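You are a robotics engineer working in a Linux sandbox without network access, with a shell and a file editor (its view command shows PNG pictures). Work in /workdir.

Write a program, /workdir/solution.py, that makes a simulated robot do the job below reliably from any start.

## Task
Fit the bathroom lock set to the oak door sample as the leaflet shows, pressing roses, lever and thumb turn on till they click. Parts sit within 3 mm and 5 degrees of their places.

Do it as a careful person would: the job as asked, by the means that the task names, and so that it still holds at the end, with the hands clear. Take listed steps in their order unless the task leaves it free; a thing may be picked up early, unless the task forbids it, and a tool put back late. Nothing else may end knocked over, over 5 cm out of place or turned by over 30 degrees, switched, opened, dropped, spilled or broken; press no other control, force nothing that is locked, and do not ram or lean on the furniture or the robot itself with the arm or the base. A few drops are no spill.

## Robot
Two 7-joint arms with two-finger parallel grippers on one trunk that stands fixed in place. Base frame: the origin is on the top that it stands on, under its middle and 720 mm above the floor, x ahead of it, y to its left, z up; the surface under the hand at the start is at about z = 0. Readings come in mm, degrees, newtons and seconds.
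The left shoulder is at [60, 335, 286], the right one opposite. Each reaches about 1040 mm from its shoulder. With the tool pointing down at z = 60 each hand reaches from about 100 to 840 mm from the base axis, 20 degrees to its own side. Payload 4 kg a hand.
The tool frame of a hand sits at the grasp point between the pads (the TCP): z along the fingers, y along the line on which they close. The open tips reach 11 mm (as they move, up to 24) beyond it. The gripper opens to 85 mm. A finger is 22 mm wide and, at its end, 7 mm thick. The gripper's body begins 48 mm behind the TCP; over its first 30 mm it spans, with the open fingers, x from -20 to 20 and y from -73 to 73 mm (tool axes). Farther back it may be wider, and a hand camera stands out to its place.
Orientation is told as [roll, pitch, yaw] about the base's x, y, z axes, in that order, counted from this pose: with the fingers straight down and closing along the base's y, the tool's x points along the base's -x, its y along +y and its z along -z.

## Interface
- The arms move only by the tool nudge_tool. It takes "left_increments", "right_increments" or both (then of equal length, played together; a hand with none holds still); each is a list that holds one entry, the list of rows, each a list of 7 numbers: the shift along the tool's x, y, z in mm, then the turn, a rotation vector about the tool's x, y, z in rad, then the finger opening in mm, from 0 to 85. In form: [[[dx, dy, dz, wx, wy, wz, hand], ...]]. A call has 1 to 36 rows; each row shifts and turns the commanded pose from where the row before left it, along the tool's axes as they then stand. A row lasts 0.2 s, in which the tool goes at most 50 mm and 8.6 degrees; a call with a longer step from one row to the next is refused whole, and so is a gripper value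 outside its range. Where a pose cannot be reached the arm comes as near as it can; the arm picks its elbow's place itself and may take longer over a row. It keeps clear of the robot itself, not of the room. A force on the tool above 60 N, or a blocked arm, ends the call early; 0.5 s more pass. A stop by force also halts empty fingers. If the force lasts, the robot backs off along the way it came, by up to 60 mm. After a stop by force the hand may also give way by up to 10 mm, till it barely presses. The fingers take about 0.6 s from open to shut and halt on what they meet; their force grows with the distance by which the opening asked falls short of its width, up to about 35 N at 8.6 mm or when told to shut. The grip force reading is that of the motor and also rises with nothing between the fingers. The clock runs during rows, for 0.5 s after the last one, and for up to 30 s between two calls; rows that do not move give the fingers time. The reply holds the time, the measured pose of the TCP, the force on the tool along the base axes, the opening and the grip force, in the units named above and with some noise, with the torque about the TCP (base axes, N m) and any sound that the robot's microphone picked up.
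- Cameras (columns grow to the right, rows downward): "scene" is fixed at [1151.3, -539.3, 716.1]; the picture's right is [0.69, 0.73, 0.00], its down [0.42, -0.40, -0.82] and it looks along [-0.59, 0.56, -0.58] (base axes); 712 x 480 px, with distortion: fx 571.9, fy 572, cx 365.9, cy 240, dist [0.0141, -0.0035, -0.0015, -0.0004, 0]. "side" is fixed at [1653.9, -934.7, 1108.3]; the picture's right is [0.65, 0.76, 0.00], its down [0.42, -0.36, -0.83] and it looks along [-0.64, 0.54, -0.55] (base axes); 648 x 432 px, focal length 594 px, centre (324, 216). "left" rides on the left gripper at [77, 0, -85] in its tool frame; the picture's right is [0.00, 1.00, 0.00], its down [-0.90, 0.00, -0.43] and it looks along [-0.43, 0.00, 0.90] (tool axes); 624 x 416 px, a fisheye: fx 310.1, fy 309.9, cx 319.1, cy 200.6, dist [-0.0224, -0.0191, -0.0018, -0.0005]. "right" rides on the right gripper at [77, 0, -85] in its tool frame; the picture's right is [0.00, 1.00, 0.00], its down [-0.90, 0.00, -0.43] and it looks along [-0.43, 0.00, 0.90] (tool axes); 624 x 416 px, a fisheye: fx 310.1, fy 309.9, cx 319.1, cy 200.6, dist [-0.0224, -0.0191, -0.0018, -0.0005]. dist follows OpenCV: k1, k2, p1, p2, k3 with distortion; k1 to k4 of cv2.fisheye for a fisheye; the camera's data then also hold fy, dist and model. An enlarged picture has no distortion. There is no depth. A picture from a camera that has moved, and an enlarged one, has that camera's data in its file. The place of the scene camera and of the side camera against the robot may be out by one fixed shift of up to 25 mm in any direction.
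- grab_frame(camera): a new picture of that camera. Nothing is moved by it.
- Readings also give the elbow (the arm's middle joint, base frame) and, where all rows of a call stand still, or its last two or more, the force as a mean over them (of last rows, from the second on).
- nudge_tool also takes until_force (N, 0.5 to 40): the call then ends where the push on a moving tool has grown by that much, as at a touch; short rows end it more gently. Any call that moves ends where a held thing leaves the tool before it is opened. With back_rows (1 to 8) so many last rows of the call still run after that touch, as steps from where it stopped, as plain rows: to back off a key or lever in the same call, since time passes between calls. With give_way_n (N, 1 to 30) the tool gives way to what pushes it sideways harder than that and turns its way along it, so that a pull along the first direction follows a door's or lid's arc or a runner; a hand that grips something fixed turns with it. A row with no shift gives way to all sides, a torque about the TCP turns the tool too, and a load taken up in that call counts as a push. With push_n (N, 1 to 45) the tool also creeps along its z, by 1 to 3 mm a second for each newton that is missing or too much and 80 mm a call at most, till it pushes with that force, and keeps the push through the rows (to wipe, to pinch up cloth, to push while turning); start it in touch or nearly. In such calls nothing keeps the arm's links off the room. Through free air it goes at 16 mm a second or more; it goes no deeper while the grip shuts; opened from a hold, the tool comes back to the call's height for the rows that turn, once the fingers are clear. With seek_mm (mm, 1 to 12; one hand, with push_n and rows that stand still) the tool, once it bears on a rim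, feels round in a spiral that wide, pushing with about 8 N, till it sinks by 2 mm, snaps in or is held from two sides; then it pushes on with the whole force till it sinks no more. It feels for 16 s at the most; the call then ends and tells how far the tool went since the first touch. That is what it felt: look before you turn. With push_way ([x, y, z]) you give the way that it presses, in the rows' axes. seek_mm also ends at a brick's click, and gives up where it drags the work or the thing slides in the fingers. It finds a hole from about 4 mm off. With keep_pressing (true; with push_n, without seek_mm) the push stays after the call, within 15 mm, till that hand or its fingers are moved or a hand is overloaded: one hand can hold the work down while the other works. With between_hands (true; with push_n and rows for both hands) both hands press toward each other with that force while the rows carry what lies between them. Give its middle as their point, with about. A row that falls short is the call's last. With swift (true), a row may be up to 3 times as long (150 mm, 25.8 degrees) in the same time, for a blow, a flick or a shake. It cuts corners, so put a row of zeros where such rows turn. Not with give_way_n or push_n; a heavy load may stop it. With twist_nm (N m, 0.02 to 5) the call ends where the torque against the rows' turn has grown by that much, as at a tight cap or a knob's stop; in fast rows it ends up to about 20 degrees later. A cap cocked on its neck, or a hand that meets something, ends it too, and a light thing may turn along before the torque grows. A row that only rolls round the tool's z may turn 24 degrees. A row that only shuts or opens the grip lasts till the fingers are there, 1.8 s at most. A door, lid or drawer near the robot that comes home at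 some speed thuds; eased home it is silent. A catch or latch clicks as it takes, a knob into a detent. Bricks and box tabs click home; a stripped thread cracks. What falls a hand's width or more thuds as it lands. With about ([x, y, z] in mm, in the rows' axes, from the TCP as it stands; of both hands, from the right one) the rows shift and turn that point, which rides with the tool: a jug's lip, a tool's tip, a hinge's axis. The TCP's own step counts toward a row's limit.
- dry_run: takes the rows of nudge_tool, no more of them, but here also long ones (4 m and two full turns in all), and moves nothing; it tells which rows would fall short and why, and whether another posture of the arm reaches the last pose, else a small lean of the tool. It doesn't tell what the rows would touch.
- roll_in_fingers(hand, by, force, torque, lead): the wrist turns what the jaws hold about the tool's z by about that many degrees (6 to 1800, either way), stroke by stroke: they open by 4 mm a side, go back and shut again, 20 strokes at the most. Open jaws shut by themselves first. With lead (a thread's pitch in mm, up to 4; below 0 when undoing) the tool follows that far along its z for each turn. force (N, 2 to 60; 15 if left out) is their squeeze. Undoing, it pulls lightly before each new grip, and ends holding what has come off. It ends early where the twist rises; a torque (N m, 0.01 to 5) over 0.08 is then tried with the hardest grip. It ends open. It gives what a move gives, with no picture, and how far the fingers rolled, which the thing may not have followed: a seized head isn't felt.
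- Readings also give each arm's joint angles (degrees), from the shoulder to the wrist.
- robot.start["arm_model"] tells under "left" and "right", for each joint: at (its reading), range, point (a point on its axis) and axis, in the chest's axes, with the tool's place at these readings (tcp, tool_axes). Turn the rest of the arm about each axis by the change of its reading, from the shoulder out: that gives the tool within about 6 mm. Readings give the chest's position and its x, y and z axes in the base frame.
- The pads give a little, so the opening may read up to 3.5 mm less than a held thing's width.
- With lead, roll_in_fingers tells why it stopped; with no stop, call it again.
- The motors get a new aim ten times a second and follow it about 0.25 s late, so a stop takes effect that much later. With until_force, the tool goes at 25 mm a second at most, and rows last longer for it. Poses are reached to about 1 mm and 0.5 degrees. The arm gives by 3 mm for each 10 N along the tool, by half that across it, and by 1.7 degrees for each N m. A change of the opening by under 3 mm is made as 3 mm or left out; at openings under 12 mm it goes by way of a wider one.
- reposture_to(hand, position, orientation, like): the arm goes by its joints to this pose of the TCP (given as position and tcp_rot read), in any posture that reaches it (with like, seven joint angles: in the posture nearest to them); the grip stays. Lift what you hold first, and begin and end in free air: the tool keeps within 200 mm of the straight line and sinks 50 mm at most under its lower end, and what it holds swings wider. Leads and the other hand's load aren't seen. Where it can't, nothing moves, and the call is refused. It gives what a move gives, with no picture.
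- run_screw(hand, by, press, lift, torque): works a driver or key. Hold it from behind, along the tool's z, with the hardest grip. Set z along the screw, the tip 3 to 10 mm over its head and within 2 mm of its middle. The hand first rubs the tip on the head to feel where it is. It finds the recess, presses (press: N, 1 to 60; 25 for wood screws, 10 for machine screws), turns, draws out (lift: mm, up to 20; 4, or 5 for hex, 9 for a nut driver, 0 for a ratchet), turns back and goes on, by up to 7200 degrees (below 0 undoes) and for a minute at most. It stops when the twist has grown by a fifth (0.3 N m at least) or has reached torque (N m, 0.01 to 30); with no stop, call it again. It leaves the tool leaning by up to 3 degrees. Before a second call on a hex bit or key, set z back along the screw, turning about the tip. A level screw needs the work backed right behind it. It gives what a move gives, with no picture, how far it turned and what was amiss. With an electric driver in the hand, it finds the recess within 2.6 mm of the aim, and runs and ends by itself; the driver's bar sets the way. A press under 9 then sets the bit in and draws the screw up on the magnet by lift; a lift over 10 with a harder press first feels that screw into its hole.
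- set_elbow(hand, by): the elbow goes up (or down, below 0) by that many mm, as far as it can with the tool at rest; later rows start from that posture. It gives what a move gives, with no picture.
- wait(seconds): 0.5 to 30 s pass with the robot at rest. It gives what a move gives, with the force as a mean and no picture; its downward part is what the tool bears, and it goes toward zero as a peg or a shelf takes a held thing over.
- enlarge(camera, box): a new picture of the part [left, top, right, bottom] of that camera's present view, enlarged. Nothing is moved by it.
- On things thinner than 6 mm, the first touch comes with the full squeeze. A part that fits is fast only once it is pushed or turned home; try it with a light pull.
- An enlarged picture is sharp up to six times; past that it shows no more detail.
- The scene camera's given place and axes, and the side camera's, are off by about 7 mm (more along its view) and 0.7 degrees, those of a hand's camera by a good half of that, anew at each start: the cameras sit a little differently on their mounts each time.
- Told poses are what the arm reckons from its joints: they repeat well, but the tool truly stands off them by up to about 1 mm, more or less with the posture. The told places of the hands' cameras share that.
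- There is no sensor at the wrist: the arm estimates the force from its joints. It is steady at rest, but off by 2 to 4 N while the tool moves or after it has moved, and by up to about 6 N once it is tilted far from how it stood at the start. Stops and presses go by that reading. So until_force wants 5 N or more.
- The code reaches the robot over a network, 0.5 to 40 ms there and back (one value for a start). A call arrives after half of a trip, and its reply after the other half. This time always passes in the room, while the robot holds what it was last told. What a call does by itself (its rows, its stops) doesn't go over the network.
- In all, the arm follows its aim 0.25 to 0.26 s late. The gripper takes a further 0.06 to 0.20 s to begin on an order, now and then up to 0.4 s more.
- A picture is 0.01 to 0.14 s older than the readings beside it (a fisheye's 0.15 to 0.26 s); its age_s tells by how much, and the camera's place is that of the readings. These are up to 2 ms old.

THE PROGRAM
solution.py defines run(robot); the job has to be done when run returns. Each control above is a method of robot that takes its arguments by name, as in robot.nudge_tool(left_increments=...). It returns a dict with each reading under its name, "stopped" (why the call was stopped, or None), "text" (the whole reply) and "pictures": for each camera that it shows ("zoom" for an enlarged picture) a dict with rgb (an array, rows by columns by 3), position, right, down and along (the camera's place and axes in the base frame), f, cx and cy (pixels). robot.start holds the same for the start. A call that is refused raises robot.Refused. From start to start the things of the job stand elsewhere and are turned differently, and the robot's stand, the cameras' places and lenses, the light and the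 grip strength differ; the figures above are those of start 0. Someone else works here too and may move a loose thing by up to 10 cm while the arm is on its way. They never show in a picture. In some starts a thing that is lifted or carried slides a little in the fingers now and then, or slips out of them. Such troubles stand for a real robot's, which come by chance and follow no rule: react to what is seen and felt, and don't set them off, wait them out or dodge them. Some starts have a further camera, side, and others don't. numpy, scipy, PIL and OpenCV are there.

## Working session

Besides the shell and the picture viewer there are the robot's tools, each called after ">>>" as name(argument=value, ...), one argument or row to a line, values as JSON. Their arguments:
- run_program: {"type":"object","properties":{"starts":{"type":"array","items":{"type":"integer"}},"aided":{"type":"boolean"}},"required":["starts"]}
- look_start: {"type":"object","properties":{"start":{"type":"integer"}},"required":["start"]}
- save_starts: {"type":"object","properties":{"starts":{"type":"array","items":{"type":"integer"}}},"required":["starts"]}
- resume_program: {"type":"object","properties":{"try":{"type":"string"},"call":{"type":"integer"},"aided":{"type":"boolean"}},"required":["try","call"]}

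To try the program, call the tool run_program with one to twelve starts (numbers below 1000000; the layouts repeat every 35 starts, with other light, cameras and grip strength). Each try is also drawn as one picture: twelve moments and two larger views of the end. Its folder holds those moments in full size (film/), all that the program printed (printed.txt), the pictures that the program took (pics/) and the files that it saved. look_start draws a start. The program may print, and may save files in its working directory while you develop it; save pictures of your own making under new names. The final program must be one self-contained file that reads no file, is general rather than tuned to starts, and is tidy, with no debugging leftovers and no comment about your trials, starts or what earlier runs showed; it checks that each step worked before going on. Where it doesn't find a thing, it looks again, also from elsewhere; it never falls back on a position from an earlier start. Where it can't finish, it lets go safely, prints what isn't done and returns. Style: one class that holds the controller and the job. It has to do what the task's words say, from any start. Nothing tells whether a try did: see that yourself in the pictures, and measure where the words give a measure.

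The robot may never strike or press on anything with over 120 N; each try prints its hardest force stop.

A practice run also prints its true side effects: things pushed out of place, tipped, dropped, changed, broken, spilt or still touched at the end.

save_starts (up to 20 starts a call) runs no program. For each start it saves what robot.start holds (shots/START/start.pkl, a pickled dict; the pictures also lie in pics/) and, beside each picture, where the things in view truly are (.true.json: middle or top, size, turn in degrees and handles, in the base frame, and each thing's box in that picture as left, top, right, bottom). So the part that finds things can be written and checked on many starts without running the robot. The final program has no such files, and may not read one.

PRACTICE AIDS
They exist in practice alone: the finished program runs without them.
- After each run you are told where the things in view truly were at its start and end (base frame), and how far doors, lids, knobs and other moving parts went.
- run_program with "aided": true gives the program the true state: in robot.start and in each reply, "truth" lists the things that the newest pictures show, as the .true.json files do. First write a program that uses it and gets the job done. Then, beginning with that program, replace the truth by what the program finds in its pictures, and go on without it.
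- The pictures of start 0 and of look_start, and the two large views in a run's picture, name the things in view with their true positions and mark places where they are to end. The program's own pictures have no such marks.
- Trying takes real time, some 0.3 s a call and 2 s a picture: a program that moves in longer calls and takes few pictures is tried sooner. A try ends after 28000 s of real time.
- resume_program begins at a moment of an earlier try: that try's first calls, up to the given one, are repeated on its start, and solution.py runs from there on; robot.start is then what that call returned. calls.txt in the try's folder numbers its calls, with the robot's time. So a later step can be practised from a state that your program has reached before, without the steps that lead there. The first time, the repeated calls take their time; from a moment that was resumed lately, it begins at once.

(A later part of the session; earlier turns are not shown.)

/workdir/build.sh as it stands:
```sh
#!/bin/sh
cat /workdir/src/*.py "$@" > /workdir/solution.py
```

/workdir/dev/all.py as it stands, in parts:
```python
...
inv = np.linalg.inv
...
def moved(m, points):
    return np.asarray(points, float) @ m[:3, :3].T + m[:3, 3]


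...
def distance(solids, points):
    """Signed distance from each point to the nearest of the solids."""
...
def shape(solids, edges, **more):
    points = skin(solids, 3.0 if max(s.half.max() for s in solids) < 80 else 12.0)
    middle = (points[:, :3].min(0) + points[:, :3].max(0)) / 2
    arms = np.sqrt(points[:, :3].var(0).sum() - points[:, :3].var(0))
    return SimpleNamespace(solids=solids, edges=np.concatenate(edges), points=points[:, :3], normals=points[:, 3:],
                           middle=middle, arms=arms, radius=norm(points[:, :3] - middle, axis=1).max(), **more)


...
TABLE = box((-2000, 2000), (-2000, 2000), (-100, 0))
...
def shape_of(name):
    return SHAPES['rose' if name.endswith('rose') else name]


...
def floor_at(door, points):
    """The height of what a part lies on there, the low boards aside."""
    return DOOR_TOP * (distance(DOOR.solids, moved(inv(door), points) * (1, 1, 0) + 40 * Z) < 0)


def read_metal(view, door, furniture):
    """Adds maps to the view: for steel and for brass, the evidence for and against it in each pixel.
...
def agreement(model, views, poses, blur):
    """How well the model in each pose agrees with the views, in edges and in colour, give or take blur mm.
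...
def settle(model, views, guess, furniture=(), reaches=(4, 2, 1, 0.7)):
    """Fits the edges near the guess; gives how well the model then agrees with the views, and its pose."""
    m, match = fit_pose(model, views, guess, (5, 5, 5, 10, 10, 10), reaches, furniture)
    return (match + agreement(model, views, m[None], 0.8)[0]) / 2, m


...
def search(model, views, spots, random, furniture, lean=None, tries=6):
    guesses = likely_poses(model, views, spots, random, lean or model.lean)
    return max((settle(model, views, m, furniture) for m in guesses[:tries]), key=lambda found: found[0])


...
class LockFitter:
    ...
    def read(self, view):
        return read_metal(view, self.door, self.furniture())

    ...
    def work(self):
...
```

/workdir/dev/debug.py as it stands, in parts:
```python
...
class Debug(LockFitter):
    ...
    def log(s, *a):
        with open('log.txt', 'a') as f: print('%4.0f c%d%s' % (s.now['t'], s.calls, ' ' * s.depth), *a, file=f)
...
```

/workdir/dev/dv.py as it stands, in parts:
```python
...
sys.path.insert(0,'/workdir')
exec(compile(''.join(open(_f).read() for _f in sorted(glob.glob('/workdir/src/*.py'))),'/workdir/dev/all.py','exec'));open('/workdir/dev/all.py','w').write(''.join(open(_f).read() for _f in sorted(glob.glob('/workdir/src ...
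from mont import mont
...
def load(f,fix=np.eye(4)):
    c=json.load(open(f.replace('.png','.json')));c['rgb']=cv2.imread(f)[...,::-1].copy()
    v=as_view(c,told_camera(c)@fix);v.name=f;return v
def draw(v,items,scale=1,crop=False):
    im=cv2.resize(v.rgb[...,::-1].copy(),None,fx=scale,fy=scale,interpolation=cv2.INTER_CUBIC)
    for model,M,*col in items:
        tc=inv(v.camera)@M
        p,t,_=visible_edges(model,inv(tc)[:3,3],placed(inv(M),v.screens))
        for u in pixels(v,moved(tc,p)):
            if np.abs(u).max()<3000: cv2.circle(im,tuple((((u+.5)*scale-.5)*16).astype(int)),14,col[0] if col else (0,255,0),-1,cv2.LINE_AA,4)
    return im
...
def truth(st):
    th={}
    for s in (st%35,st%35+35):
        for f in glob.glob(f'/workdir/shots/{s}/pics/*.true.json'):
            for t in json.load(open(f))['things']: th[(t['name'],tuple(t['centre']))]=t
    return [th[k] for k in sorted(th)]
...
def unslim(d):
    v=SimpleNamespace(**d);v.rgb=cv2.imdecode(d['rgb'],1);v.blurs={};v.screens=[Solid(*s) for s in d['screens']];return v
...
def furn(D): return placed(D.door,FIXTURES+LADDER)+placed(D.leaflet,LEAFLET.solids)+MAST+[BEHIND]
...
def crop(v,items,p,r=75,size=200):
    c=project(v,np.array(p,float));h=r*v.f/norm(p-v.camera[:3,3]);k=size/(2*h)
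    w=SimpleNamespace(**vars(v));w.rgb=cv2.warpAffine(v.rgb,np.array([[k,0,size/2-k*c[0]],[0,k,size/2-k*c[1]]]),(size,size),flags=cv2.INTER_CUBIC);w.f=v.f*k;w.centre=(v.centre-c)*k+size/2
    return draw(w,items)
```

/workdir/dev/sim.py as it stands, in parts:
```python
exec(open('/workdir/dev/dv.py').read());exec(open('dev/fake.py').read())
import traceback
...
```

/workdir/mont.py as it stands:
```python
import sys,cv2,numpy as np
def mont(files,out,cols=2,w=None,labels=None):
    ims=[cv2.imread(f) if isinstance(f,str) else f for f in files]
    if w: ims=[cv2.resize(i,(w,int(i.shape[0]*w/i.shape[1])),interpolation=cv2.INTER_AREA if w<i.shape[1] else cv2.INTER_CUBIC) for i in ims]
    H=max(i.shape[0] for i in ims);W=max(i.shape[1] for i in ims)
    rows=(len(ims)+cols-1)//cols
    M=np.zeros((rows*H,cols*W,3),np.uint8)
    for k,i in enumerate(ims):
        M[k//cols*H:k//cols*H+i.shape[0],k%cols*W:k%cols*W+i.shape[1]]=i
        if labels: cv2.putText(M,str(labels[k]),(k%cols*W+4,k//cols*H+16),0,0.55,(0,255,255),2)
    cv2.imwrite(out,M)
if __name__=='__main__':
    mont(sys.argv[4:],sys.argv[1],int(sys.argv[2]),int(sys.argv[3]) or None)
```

```bash
cd /workdir
ls runs/021_start0 | head -30; cat runs/021_start0/log.txt | cut -c1-210 | head -120
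```

```text
calls.txt
film
film.png
log.txt
pics
printed.txt
solution.py
state100.pkl
state118.pkl
state142.pkl
state159.pkl
state176.pkl
state194.pkl
state59.pkl
state76.pkl
views
  37 c20  calibrate right v1-4 0.6087157323139212
  70 c36  calibrate left v5-8 0.5949522544731803
 101 c59  survey  v10-16 thick s[-325.   65.   46.] thin sp[-325.    0.   42.] bolt[-262.  -97.   11.] first r[ 351. -121.   10.] second [205. 116.  10.] latch[-126.  -78.   11.] lever[294.  47.  26.] thumb t[ 
 101 c59 get_bearings  v0-16 door [429.9  50.9  -0.1] 0.0 scene True leaflet True
 132 c65  locate latch v17-18 None [ 71.3  59.6 102.8] err [ 0.1  1.8 -0.4] tilt 4/4 yaw -0
 132 c65  plan_pick latch  left cost 0.3 lean 4 w20 open 38 fits True
 147 c72   feel left  False short [0.3 0.3 0.2] F [0.9 0.7 1.3]
 148 c73   grip left latch  gap 19.9
 151 c76   check_load left v20-20 m0.50 change [-0.1 -0.2 -0.2 -0.4  0.2 -0.1] gap 19.9 err [-0.1  0.4  0. ] tilt 3/4 yaw -0
 151 c76  pick latch v19-20 
 158 c79   check_load left v21-21 m0.41 change [ 0.3  1.1  0.3  0.4 -0.2  0.2] gap 19.9 err [-0.2  0.5 -0.6] tilt 0/1 yaw -0
 161 c82    check_load left  m0.42 change [ 0.2  0.4 -0.4 -0.5  0.2 -0. ] gap 19.9 err [-1.1  0.2  0. ] tilt 0/0 yaw -0
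 161 c82    sight_seat latch  [-0.6 -0.3  0.1  0.   0.  -0.1]
 161 c82   align left latch v22-22 
 165 c84    feel left  False short [-0.4 -0.5 -0.1] F [ 0.7 -1.7  0.1]
 165 c84   slide_in left  -0.7187484496820452
 173 c90    feel left  False short [-0.1  0.1 -0. ] F [ 0.6 -0.9  0.6]
 176 c91       > nudge_tool heard None | stopped in row 12 (left hand): the force on the tool changed by as much as was asked; the commanded pose now l
 176 c91    feel left  True short [-0.3  4.6  0.2] F [ 0.4 -4.  -0.1]
 178 c92       > nudge_tool heard None | stopped in row 7 (left hand): the force on the tool changed by as much as was asked; the commanded pose now li
 178 c92    feel left  True short [-0.2  9.8  0.2] F [ 0.6 -3.4 -0.8]
 180 c94   push left latch  
 180 c94  insert left v21-22 
 186 c100  examine latch v23-24 True [0.3 0.4 0.4] err [0.4 0.6 0.1] tilt 0/0 yaw -0
 186 c100 fit_part latch v17-24 
 199 c107  locate bolt v25-26 None [130.8 291.3  21. ] err [-0.2  0.3  0.5] tilt 4/4 yaw -0
 199 c107  plan_pick bolt  left cost 0.4 lean 4 w20 open 38 fits True
 214 c114   feel left  False short [-0.2 -0.1  0.4] F [1.1 1.  0.7]
 216 c115   grip left bolt  gap 19.9
 219 c118   check_load left v28-28 m0.49 change [ 0.3  1.1  0.4 -0.1 -0.2  0.3] gap 19.9 err [-0.8  0.5 -0.6] tilt 3/4 yaw 0
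 219 c118  pick bolt v27-28 
 224 c121   check_load left v29-29 m0.47 change [-0.   0.2 -0.2 -0.1 -0.1 -0.1] gap 19.9 err [-0.5  0.2 -0.5] tilt 0/1 yaw 0
 226 c124    check_load left  m0.52 change [ 0.3 -0.2  0.2  0.1  0.3 -0. ] gap 19.9 err [-1.   0.9 -0.2] tilt 0/1 yaw -0
 226 c124    sight_seat bolt  [-0.2 -0.3 -0.1 -0.  -0.   0.2]
 226 c124   align left bolt v30-30 
 230 c126    feel left  False short [0.2 0.4 0.1] F [-2.3 -1.  -2.2]
 230 c126   slide_in left  -0.13483162568083984
 237 c132    feel left  False short [0.  0.  0.1] F [ 1.2 -0.4  1.5]
 240 c133       > nudge_tool heard None | stopped in row 12 (left hand): the force on the tool changed by as much as was asked; the commanded pose now l
 240 c133    feel left  True short [0.1 4.8 0.1] F [ 0.6 -1.5 -1.1]
 243 c134       > nudge_tool heard None | stopped in row 7 (left hand): the force on the tool changed by as much as was asked; the commanded pose now li
 243 c134    feel left  True short [0.1 9.9 0.1] F [ 1.3 -0.8 -0.8]
 244 c136   push left bolt  
 244 c136  insert left v29-30 
 253 c142  examine bolt v31-32 True [0.5 0.7 1. ] err [-0.3 -0.1 -0.1] tilt 1/0 yaw -0
 253 c142 fit_part bolt v25-32 
 262 c148  locate thick spindle v33-34 None [ -6.  281.    0.5] err [-0.8  0.2 -0.1] tilt 0/0 yaw -0
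 262 c148  plan_pick thick spindle  right cost 0.5 lean 0 w8 open 26 fits True
 276 c155   feel right  False short [-0.3  0.  -0. ] F [ 0.8 -0.5  0.9]
 276 c156   grip right thick spindle  gap 8.2
 280 c159   check_load right v36-36 m0.64 change [-2.1 -0.4  3.9  0.6  0.2  2.3] gap 8.2 err [-0.8 -1.9 -4.6] tilt 1/1 yaw -3
 280 c159  pick thick spindle v35-36 
 284 c162   check_load right v37-37 m0.55 change [-2.2  0.3  4.2  0.1 -3.9 -1. ] gap 8.2 err [-0.1 -1.2 -8.3] tilt 4/1 yaw -1
 286 c165    check_load right  m0.54 change [-1.1 -0.5  3.6 -0.   1.1  0.8] gap 8.2 err [  0.   -2.  -12.5] tilt 1/3 yaw -2
 286 c165    sight_seat thick spindle  [-0.  -0.   0.3 -0.  -0.   0. ]
 286 c165   align right thick spindle v38-38 
 289 c167       > nudge_tool heard None | stopped in row 7 (right hand): the force on the tool changed by as much as was asked; the commanded pose now l
 289 c167    feel right  True short [ -0.3  -0.4 -41.4] F [ 0.6  0.2 -0.1]
 303 c168       > nudge_tool heard None | stopped in row 3 (right hand): it sank and bears again, or is held from two sides; the commanded pose is now t
 303 c168       > t: 303.4 left_position: [228.9, 328.3, 404.6] left_tcp_rot: [-0.1, 0.0, 89.9] left_contact_force: [-0.3, -0.8, 0.3] left_mean force: [-0.34, -0.7, 0.4] left_torque: [0.05, -0.01, 0.04] left_fi
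 303 c168    seek right  None short  F [0.1 1.  1.9]
 303 c168   slide_in right  -13.438316737202436
 306 c170   push right thick spindle  
 306 c170  insert right v37-38 
 313 c176  examine thick spindle v39-40 True [-0.3  1.5  3. ] err [-0.6  1.2 -0.4] tilt 3/2 yaw 0
 313 c176 fit_part thick spindle v33-40 
 326 c183  locate thin spindle v41-42 None [ -6.7 370.6   0.8] err [-1.   0.3 -0.8] tilt 1/0 yaw 0
 326 c183  plan_pick thin spindle  right cost 0.5 lean 1 w6 open 24 fits True
 339 c190   feel right  False short [0.5 0.1 0.9] F [ 0.8  0.2 -0.4]
 340 c191   grip right thin spindle  gap 5.9
 343 c194   check_load right v44-44 m0.62 change [-3.1  0.4  2.4 -0.3 -0.4  0.3] gap 5.9 err [ 2.8  0.9 -2.7] tilt 0/0 yaw 90
 343 c194  pick thin spindle v43-44 
 348 c197   check_load right v45-45 m0.63 change [-1.7 -0.2  5.6  0.2 -2.4  0.8] gap 5.9 err [-0.2 -2.  -9.2] tilt 2/0 yaw 89
 350 c200    check_load right  m0.58 change [-4.7  0.1  1.5 -0.1 -2.8 -1.4] gap 5.9 err [  0.1  -5.  -10.5] tilt 3/2 yaw -90
 350 c200    sight_seat thin spindle  [ 0.1  0.2  0.1 -0.1  0.   0. ]
 350 c200   align right thin spindle v46-46 
 353 c202       > nudge_tool heard None | stopped in row 7 (right hand): the force on the tool changed by as much as was asked; the commanded pose now l
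 353 c202    feel right  True short [ -0.    0.1 -43.4] F [0.  0.  0.4]
 365 c203       > nudge_tool heard None | stopped in row 3 (right hand): it sank and bears again, or is held from two sides; the commanded pose is now t
 365 c203       > t: 364.7 left_position: [229.0, 328.2, 404.8] left_tcp_rot: [0.2, -0.1, 133.3] left_contact_force: [2.1, 1.5, -0.5] left_mean force: [2.16, 1.51, -0.46] left_torque: [-0.09, 0.21, -0.1] left_f
 365 c203    seek right  None short  F [0.6 0.7 0.1]
 366 c204       > nudge_tool heard None | stopped in row 3 (right hand): the force on the tool changed by as much as was asked; the commanded pose now l
 366 c204    feel right  True short [ -0.4  -0.2 -27.6] F [0.7 0.4 0.5]
 383 c205       > t: 383.0 left_position: [229.0, 328.2, 404.9] left_tcp_rot: [0.2, -0.1, 133.3] left_contact_force: [2.2, 1.5, -0.5] left_mean force: [2.17, 1.46, -0.48] left_torque: [-0.1, 0.24, -0.1] left_fi
 383 c205    seek right  None short  F [ 2.3 -2.9  7.6]
 384 c206       > nudge_tool heard None | stopped in row 3 (right hand): the force on the tool changed by as much as was asked; the commanded pose now l
 384 c206    feel right  True short [  2.3  -1.1 -25.2] F [ 1.   0.  -0.6]
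 390 c207       > nudge_tool heard None | stopped in row 3 (right hand): it sank and bears again, or is held from two sides; the commanded pose is now t
 390 c207       > t: 390.1 left_position: [229.0, 328.2, 404.8] left_tcp_rot: [0.2, -0.1, 133.3] left_contact_force: [2.2, 1.4, -0.5] left_mean force: [2.18, 1.41, -0.52] left_torque: [-0.08, 0.23, -0.1] left_f
 390 c207    seek right  None short  F [1.2 1.  2.3]
 390 c207   slide_in right  -14.288712580905882
 392 c209   push right thin spindle  
 392 c209  insert right v45-46 
 405 c216  locate thin spindle v47-48 None [54.3  3.4  6.5] err [-1.   2.7 54.1] tilt 175/3 yaw -86
 405 c216  plan_pick thin spindle  left cost 0.2 lean 5 w6 open 24 fits True
 409 c219  !! pick thin spindle it is not where it was
 412 c220  recover   
 421 c226  !! locate thin spindle it is no longer where it was
 425 c227  recover   
 435 c233  examine thin spindle v52-53 False
 464 c254  survey  v54-60 thick s[-46.  56.  52.] bolt[40. 35. 44.] latch[-45.  31.  44.] first r[ 351. -122.   19.] second [205. 118.  19.] lever[294.  46.  25.] thumb t[ 58. -85.  10.] thin sp[171. 245.  21.]
 492 c260  locate thin spindle v61-62 None [ -8.1 204.   77.9] err [116.9 197.6 -32. ] tilt 70/3 yaw 82
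 492 c260  plan_pick thin spindle  None
 492 c260  !! make_room thin spindle the fingers cannot get at it
 497 c261  recover   
 510 c267  locate thin spindle v63-64 None [  0.7 190.2  90.7] err [124.4 182.7 -34.9] tilt 89/3 yaw 90
 510 c267  plan_pick thin spindle  None
 510 c267  !! make_room thin spindle the fingers cannot get at it
 516 c268  recover   
 524 c274  !! locate thin spindle it is no longer where it was
 531 c275  recover   
 539 c281  examine thin spindle v67-68 False
 568 c302  survey  v69-75 thick s[-46.  56.  52.] bolt[40. 35. 44.] latch[-45.  31.  44.] first r[ 351. -121.   18.] second [205. 119.  19.] lever[295.  47.  23.] thumb t[ 58. -85.  10.] thin sp[-469.  -15.   2
 599 c310  locate thin spindle v76-77 None [  5.5 504.7  25.6] err [-511.4  -81.1    2.3] tilt 24/3 yaw 8
 599 c310  plan_pick thin spindle  None
 599 c310  !! make_room thin spindle the fingers cannot get at it
 609 c312  recover   
 621 c320  locate thin spindle v78-79 None [ -6.3 462.7  43.9] err [-481.9  -71.7  -16.5] tilt 44/3 yaw 87
 621 c320  plan_pick thin spindle  None
 621 c320  !! make_room thin spindle the fingers cannot get at it
```

```bash
cd /workdir; cat >> dev/dv.py <<'EOF'
def rec(run,k):
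    R=SimpleNamespace(**pickle.load(open(glob.glob(f'/workdir/runs/{run}')[0]+'/views/%03d.pkl'%k,'rb')));R.view=unslim(R.view);R.held={h:(l['name'],R.tools[h]@l['pose']) for h,l in R.loads.items() if l};return R
def grid(ims,cols,out='v/a.png',size=None):
    if size: ims=[cv2.resize(i,(size,int(size*i.shape[0]/i.shape[1])),interpolation=cv2.INTER_AREA) for i in ims]
    H,W=max(i.shape[0] for i in ims),max(i.shape[1] for i in ims);o=np.zeros((H*-(-len(ims)//cols),W*cols,3),np.uint8)
    for k,i in enumerate(ims): o[k//cols*H:k//cols*H+i.shape[0],k%cols*W:k%cols*W+i.shape[1]]=i
    cv2.imwrite('/workdir/'+out,o)
def label(im,t): return cv2.putText(im,str(t),(4,18),0,.55,(255,255,0),2)
EOF
cat > dev/show.py <<'EOF'
# show.py SIZE COLS [-o] run:k,k,k ...   (-o: overlay held part and known parts)
exec(open('/workdir/dev/dv.py').read())
size,cols=map(int,sys.argv[1:3]);ims=[]
for a in sys.argv[3:]:
    if a=='-o': continue
    run,ks=a.split(':')
    for k in ks.split(','):
        R=rec(run.replace('_','_start'),int(k));v=R.view;items=[(shape_of(n),m) for n,m in {**R.parts,**dict(R.held.values())}.items()] if '-o' in sys.argv else []
        s=size/max(v.rgb.shape[:2]);w=SimpleNamespace(**vars(v));w.rgb=cv2.resize(v.rgb,None,fx=s,fy=s,interpolation=cv2.INTER_AREA);w.f=v.f*s;w.centre=(v.centre+.5)*s-.5
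        ims.append(label(draw(w,items),run+':'+k))
grid(ims,cols)
EOF
python3 dev/show.py 400 4 021_0:35,36,37,38,43,44,45,46; for s in 12 14; do grep -n "" runs/021_start$s/log.txt | sed -n '/locate thick/,$p' | cut -c1-190 | head -32; echo; done
```

```text
51: 261 c145  locate thick spindle v33-34 None [ -6.4 279.9   0.3] err [-0.4 -0.   0.1] tilt 0/0 yaw -0
52: 261 c145  plan_pick thick spindle  right cost 0.5 lean 0 w8 open 26 fits True
53: 274 c152   feel right  False short [0.4 0.3 0.7] F [ 0.  -1.6  0.3]
54: 275 c153   grip right thick spindle  gap 8.0
55: 278 c156   check_load right v36-36 m0.43 change [-24.    0.7 -15.3  -0.4 -21.5  -1.5] gap 8.0 err [-12.4   0.9   3.2] tilt 20/0 yaw 1
56: 278 c156  pick thick spindle v35-36 
57: 281 c159   check_load right v37-37 m0.50 change [-14.8  -0.3 -21.8  -0.5 -23.    0.4] gap 8.0 err [-22.8   1.5   1.4] tilt 23/20 yaw 1
58: 284 c162    check_load right  m0.54 change [-0.1 -0.  -0.   0.  -0.1  0.1] gap 8.0 err [-21.4   1.6  -7.9] tilt 0/43 yaw 2
59: 284 c162    sight_seat thick spindle  [-0.2  0.8 -0.1 -0.   0.   0.1]
60: 284 c162   align right thick spindle v38-38 
61: 288 c164    feel right  False short [ 1.3 -0.4 -2.9] F [-0.8  0.   3.8]
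62: 288 c164   slide_in right  2.2924410174899146
63: 290 c166   push right thick spindle  
64: 290 c166  insert right v37-38 
65: 299 c172  examine thick spindle v39-40 False
66: 306 c178  examine thick spindle v41-42 False
67: 338 c200  survey  v43-49 thin sp[-325.    0.   42.] bolt[39. 36. 44.] latch[-45.  31.  44.] first r[309. -78.  18.] second [ 28. -57.  18.] lever[206.  66.  25.] thumb t[-62. -54.  10.] 
68: 370 c206  locate thick spindle v50-51 None [58.1 67.2 90. ] err [-0.2 -0.3  0.7] tilt 90/90 yaw -52
69: 370 c206  plan_pick thick spindle  right cost 1.7 lean 2 w8 open 26 fits False
70: 389 c213   feel right  False short [0.3 0.7 0.5] F [ 0.7 -0.7  1. ]
71: 390 c214   grip right thick spindle  gap 8.0
72: 392 c215     > nudge_tool heard None | stopped in row 6 (right hand): the held thing left the tool; the commanded pose is now the measured one
73: 392 c215  !! pick thick spindle the right hand did not arrive: stopped in row 6 (right hand): the held thing left the tool; the commanded pose is now the measured one
74: 395 c216  recover   
75: 403 c222  examine thick spindle v53-54 False
76: 433 c243  survey  v55-61 thin sp[-325.    0.   42.] bolt[39. 36. 44.] latch[-45.  31.  44.] first r[309. -77.  19.] second [ 27. -58.  19.] lever[207.  66.  25.] thumb t[-63. -55.  12.] 
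77: 462 c249  locate thick spindle v62-63 None [58.3 14.1 89.1] err [-1.1 -0.1  1.4] tilt 89/90 yaw 1
78: 462 c249  plan_pick thick spindle  right cost 1.7 lean 4 w8 open 26 fits False
79: 480 c256   feel right  False short [0.2 0.4 0.6] F [-0.3  0.7  0. ]
80: 481 c257   grip right thick spindle  gap 8.0
81: 484 c260   check_load right v65-65 m0.49 change [-0.8 -0.2  0.3 -0.7 -2.3 -0.4] gap 8.0 err [-1.3  0.6 -1.7] tilt 90/90 yaw -0
82: 484 c260  pick thick spindle v64-65 

51: 283 c149  locate thick spindle v33-34 None [ -5.  279.3   0.8] err [ 0.1 -0.   1. ] tilt 1/0 yaw 0
52: 283 c149  plan_pick thick spindle  right cost 0.5 lean 1 w8 open 26 fits True
53: 296 c156   feel right  False short [-0.1  0.1  0.2] F [ 2.4  0.3 -1. ]
54: 296 c157   grip right thick spindle  gap 8.1
55: 299 c160   check_load right v36-36 m0.43 change [-3.2  0.   8.7 -0.4  1.6  0.3] gap 8.1 err [-3.8  0.2 -8.2] tilt 2/0 yaw -0
56: 299 c160  pick thick spindle v35-36 
57: 323 c169   check_load right  m0.40 change [-1.4 -0.3  0.5  0.2 -1.2 -0.2] gap 8.1 err [-3.7  9.3 -1.7] tilt 92/92 yaw -1
58: 328 c172   feel left  False short [-0.4 -0.   0.3] F [ 3.8  1.8 -3.5]
59: 329 c173   grip left thick spindle  gap 8.1
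60: 334 c179   check_load left  m0.47 change [-7.1  0.  12.   0.1 -0.4 -0.2] gap 8.1 err [ 0.2 -3.5  0.8] tilt 88/92 yaw -1
61: 334 c179  hand_over right v37-40 
62: 364 c190   check_load left  m0.53 change [-1.3  0.3  3.4 -0.   0.  -1.5] gap 8.1 err [ 3.4 -7.  -0.4] tilt 92/89 yaw -0
63: 368 c193   feel right  False short [ 0.7 -0.2  0.1] F [ 3.1 -2.8 -5.1]
64: 370 c194   grip right thick spindle  gap 8.1
65: 374 c200   check_load right  m0.43 change [ 0.3 -2.1  5.7  0.9  1.  -1.6] gap 8.1 err [-0.5 -0.9  0.2] tilt 89/89 yaw 4
66: 374 c200  hand_over left v41-44 
67: 391 c205   check_load right v45-45 m0.49 change [-1.7 -0.6  3.4 -0.1 -0.1  0.8] gap 8.1 err [-0.9  0.  -2.6] tilt 0/0 yaw -90
68: 394 c208    check_load right  m0.57 change [-1.  -0.   2.8 -0.   1.   2. ] gap 8.1 err [-3.   0.2 -5.5] tilt 1/0 yaw 89
69: 394 c208    sight_seat thick spindle  [ 0.7 -0.3  0.3 -0.   0.   0. ]
70: 394 c208   align right thick spindle v46-46 
71: 397 c210       > nudge_tool heard None | stopped in row 9 (right hand): the force on the tool changed by as much as was asked; the commanded pose now l
72: 397 c210    feel right  True short [  0.5   0.1 -34.2] F [ 2.6  0.3 -1. ]
73: 409 c211       > nudge_tool heard None | stopped in row 3 (right hand): it sank and bears again, or is held from two sides; the commanded pose is now t
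74: 409 c211       > t: 408.7 left_position: [218.2, 271.6, 404.3] left_tcp_rot: [-0.2, -0.2, -110.1] left_contact_force: [1.7, 0.2, 0.2] left_mean force: [1.61, 0.2, 0.19] left_torque: [0.0
75: 409 c211    seek right  None short  F [ 0.5 -1.  -1.2]
76: 409 c212    feel right  False short [-0.1 -0.1 -3.4] F [-0.2 -1.7  3.4]
77: 409 c212   slide_in right  2.6606836597863768
78: 412 c214   push right thick spindle  
79: 412 c214  insert right v45-46 
80: 419 c220  examine thick spindle v47-48 True [9.1 1.  2.6] err [ 0.6  0.6 -1.2] tilt 3/4 yaw -90
81: 430 c227  locate thick spindle v49-50 None [10.1  0.3  1.4] err [-0.2  1.1 -0.2] tilt 1/4 yaw -89
82: 430 c227  plan_pick thick spindle  left cost 0.3 lean 1 w8 open 26 fits True
```

View /workdir/v/a.png

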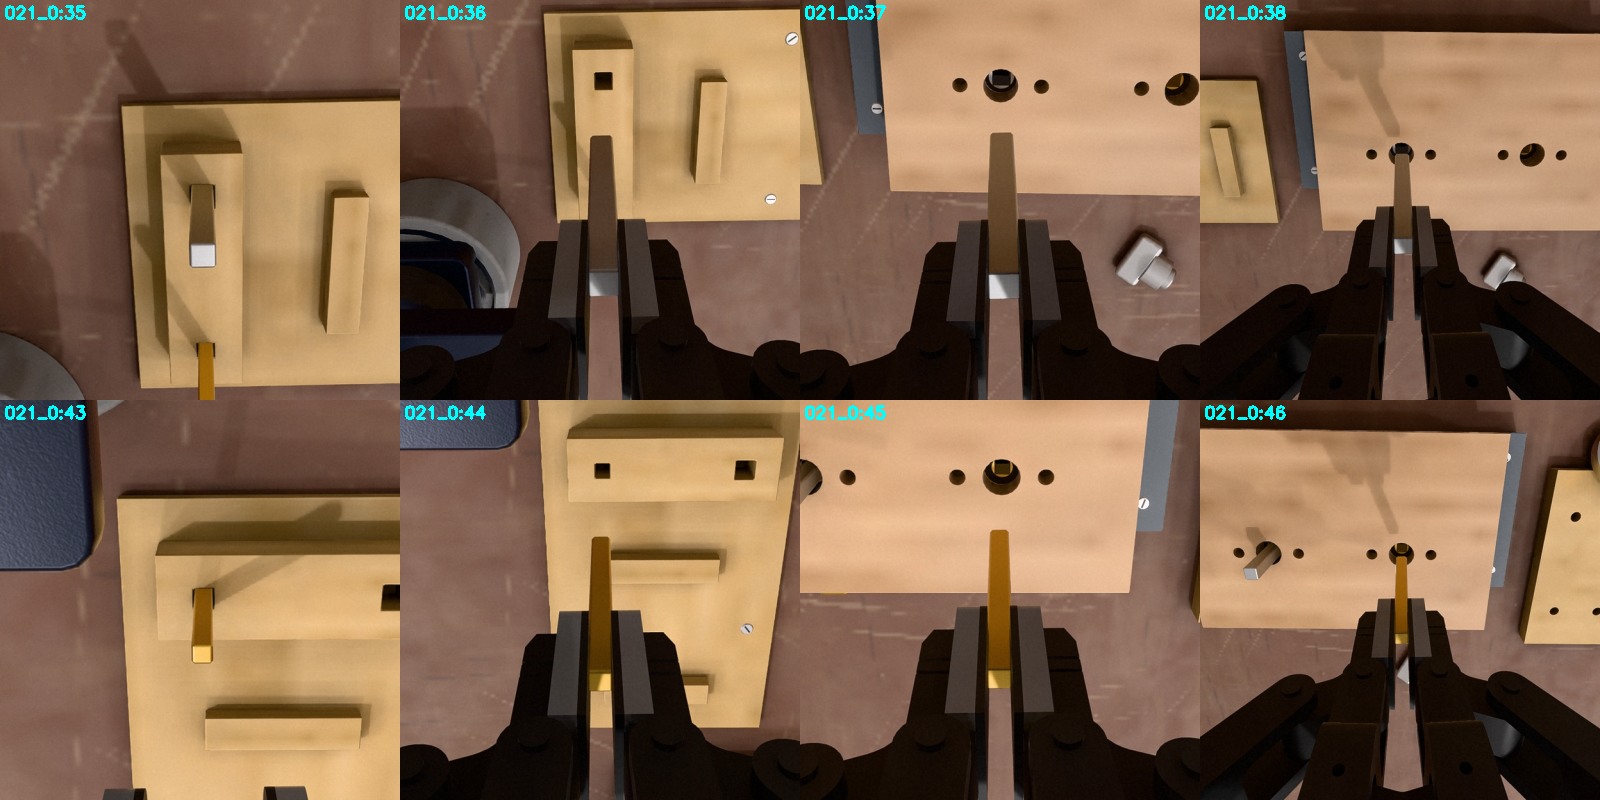

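```bash
cd /workdir; sed -n '82,100p' runs/021_start12/log.txt | cut -c1-170; grep -n -i "refus" runs/021_start12/calls.txt | head -3; sed -n '258,270p' runs/021_start12/calls.txt | cut -c1-330; echo; sed -n '83,200p' runs/021_start14/log.txt | grep -v "feel\|recover\|> " | cut -c1-150 | head -60
```

```text
 484 c260  pick thick spindle v64-65 
 490 c262   REFUSED reposture_to it found no way there; nothing moved
 490 c262  !! hand_over right the right arm may not go there: it found no way there; nothing moved
 490 c262  recover   
 491 c263   REFUSED reposture_to it found no way there; nothing moved
 491 c263  !! hand_over right the right arm may not go there: it found no way there; nothing moved
 491 c263  recover   
 493 c264   REFUSED reposture_to it found no way there; nothing moved
 493 c264  !! hand_over right the right arm may not go there: it found no way there; nothing moved
 493 c264  recover   
 494 c265   REFUSED reposture_to it found no way there; nothing moved
 494 c265  !! hand_over right the right arm may not go there: it found no way there; nothing moved
 494 c265  recover   
 496 c266   REFUSED reposture_to it found no way there; nothing moved
 496 c266  !! hand_over right the right arm may not go there: it found no way there; nothing moved
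 496 c266  recover   
 506 c273   check_load right  m0.44 change [-0.4  1.2 -1.  -1.2  0.5 -0.3] gap 8.0 err [ 0.5 -0.1 -2.1] tilt 20/160 yaw 0
 512 c276   feel left  False short [-0.2  0.7  0.4] F [ 0.  -0.1  2.9]
 513 c277   grip left thick spindle  gap 8.0
258 483.1 s nudge_tool
259 484.2 s wait
260 484.2 s enlarge
261 485.9 s nudge_tool
262 490.0 s reposture_to
263 491.2 s nudge_tool
264 492.7 s nudge_tool
265 494.2 s nudge_tool
266 495.7 s nudge_tool
267 497.2 s nudge_tool
268 502.7 s reposture_to
269 504.3 s reposture_to
270 505.3 s wait

 441 c234   grip left thick spindle  gap 8.1
 444 c237   check_load left v52-52 m0.51 change [-6.3  0.5  7.  -1.4 -0.9  0.8] gap 8.1 err [-1.5 -4.3 -7.3] tilt 2/3 yaw 90
 444 c237  pick thick spindle v51-52 
 451 c240  !! hand_over left the left hand did not arrive: stopped (left hand): the held thing left the tool; the commanded pose is now the measured o
 464 c247  examine thick spindle v53-54 False
 491 c268  survey  v55-61 thin sp[-325.    0.   42.] bolt[40. 35. 45.] latch[-46.  31.  44.] first r[ 27. -76.  17.] second [253.  92.  33.] lever[274
 527 c274  locate thick spindle v62-63 None [ -7.6 164.3  93.9] err [ 0.3 -0.4  0.3] tilt 90/90 yaw -2
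 527 c274  plan_pick thick spindle  right cost 1.5 lean 3 w8 open 26 fits False
 539 c281   grip right thick spindle  gap 8.1
 542 c284   check_load right v65-65 m0.50 change [-3.4 -0.8 10.6  0.9  2.9 -0.5] gap 8.1 err [-3.5 -1.9 -9. ] tilt 86/90 yaw -49
 542 c284  pick thick spindle v64-65 
 552 c291   check_load right  m0.38 change [16.5  2.2 19.  -3.1 21.2 -0.5] gap 8.1 err [  0.6  13.2 -12.2] tilt 115/139 yaw 5
 560 c296   !! grip left thick spindle the fingers did not get it
 562 c297  !! hand_over right the fingers did not get it
 575 c305   check_load right  m0.29 change [  1.4  -2.6 -28.1  -5.9 -25.5   1.6] gap 8.1 err [ 3.  10.7  1.5] tilt 154/153 yaw 7
 583 c309  !! hand_over right the second hand met something
 594 c317   check_load right  m0.27 change [ 0.5 -0.1 -0.3 -0.1  0.9  0.1] gap 8.1 err [2.  9.8 0. ] tilt 148/148 yaw 8
 601 c321  !! hand_over right the second hand met something
 611 c329   check_load right  m0.25 change [ 0.4 -0.2 -0.2  0.1 -0.  -0.1] gap 8.1 err [0.2 9.8 0.9] tilt 147/148 yaw 8
 618 c334   !! grip left thick spindle the fingers did not get it
 620 c335  !! hand_over right the fingers did not get it
 630 c343   check_load right  m0.30 change [ 0.8 -1.2  2.1  1.7  2.5  0.8] gap 8.1 err [-0.9  9.  -0. ] tilt 140/141 yaw 7
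 636 c347   grip left thick spindle  gap 8.5
 641 c353   check_load left  m0.34 change [-2.2  4.   2.1 -1.9  0.2  1.8] gap 8.1 err [-0.8  0.9  1.5] tilt 41/140 yaw -76
 641 c353  hand_over right v74-77 
 650 c357   check_load left v78-78 m0.46 change [-20.8  -2.  -12.9   1.7 -18.9  -0.2] gap 8.1 err [-10.1  -0.1   7.1] tilt 19/179 yaw 90
 653 c360    check_load left  m0.56 change [ 0.9 -0.1  1.5 -0.  -0.   0.6] gap 8.1 err [-10.3   0.9   1.5] tilt 0/162 yaw 88
 653 c360    sight_seat thick spindle  [-0.5 -0.4  0.3  0.  -0.   0. ]
 653 c360   align left thick spindle v79-79 
 672 c363    seek left  None short  F [1.3 2.5 6.6]
 690 c365    seek left  None short  F [0.9 3.9 6.2]
 702 c367    seek left  None short  F [ 1.2 -0.3  0. ]
 702 c367   slide_in left  41.03423277024215
 704 c369  !! insert left it stops 41 mm short
 706 c372   check_load left v80-80 m0.55 change [ 34.1   0.4 -14.3   0.1  28.1  -0.7] gap 8.1 err [ 0.9  0.3 -3.7] tilt 28/147 yaw 89
 709 c375    check_load left  m0.54 change [-0.6 -0.1  1.7 -0.4  0.4 -2.2] gap 8.1 err [-2.4 -0.4 -5.8] tilt 0/176 yaw -89
 709 c375    sight_seat thick spindle  [-0.6 -0.4  0.2 -0.  -0.1 -0. ]
 709 c375   align left thick spindle v81-81 
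 720 c378    seek left  None short  F [ 2.5 -0.8  2.1]
 740 c380    seek left  None short  F [2.1 0.4 2.5]
 740 c380   slide_in left  -6.051994090652025
 742 c382   push left thick spindle  
 742 c382  insert left v80-81 
 748 c388  examine thick spindle v82-83 True [-0.2  1.1  3.9] err [-0.5 -0.2 -0.4] tilt 1/179 yaw -86
 748 c388 fit_part thick spindle v33-83 
 757 c394  locate thin spindle v84-85 None [ -6.8 370.1   1.5] err [-1.   0.1 -0.8] tilt 0/0 yaw -1
 757 c394  plan_pick thin spindle  left cost 0.5 lean 0 w6 open 24 fits True
 765 c401   grip left thin spindle  gap 5.9
 768 c404   check_load left v87-87 m0.58 change [-22.   -2.  -15.3   1.  -22.7   1.1] gap 5.9 err [-13.    1.2   2.3] tilt 22/1 yaw 88
 768 c404  pick thin spindle v86-87 
 774 c407   check_load left v88-88 m0.55 change [-9.7 -0.1 -9.2 -0.6 -9.8 -0.2] gap 5.9 err [ -1.1 -19.7  -1.1] tilt 10/22 yaw 88
 776 c410    check_load left  m0.62 change [ 8.3 -1.2  7.9  0.9  8.9  0. ] gap 5.9 err [ -2.  -14.1  -8.7] tilt 9/31 yaw 89
 776 c410    sight_seat thin spindle  [-0.5  0.2  0.2 -0.   0.   0.1]
 776 c410   align left thin spindle v89-89 
 785 c413    seek left  None short  F [1.1 0.2 1. ]
 794 c415    seek left  None short  F [-0.6 -0.5  2.5]
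 794 c415   slide_in left  -4.246603887891638
 796 c417   push left thin spindle  
 796 c417  insert left v88-89 
 802 c423  locate thin spindle v90-91 None [57.6 66.7 90.3] err [-0.9  0.1  0.1] tilt 90/90 yaw -88
```

```bash
cd /workdir; cat > dev/t9.py <<'EOF'
exec(open('/workdir/dev/dv.py').read())
rnd=np.random.default_rng(0);ims=[]
for run,k,name in (('021_start12',50,'thick spindle'),('021_start12',62,'thick spindle'),('021_start14',62,'thick spindle'),('021_start14',90,'thin spindle'),('021_start0',61,'thin spindle'),('021_start0',76,'thin spindle'),('021_start0',47,'thin spindle')):
    R=[rec(run,k),rec(run,k+1)];D=R[0];F=furn(D);V=[read_metal(r.view,D.door,F) for r in R];m=shape_of(name);g=D.parts[name];c=moved(g,m.middle)
    spots=c*(1,1,0)+floor_at(D.door,c)*Z+rnd.normal(0,(12,12,0),(50,3))
    sc,p=max(settle(m,V,g,F),search(m,V,spots,rnd,F,180),key=lambda e:e[0])
    print(run,k,'%.2f'%sc,'agree %.2f'%agreement(m,V,p[None],.8)[0],'gap %.1f'%distance(F+[TABLE],moved(p,m.points)).min(),moved(inv(D.door)@p,m.middle).round())
    ims+=[crop(v,[(m,p)],c,70,200) for v in V]
grid(ims[::2]+ims[1::2],7)
EOF
python3 dev/t9.py
```

```text
021_start12 50 0.79 agree 1.07 gap -1.6 [-18.  56.  69.]
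021_start12 62 0.72 agree 0.99 gap -1.7 [-19.  58.  69.]
021_start14 62 0.77 agree 0.98 gap -1.7 [-132. -120.    3.]
021_start14 90 0.69 agree 1.01 gap -0.8 [40. 88. 69.]
021_start0 61 0.45 agree 0.50 gap 1.0 [156. 251.  18.]
021_start0 76 0.44 agree 0.56 gap -18.0 [-469.  -26.   50.]
021_start0 47 0.42 agree 0.59 gap 1.8 [ 39.  51. 104.]
```

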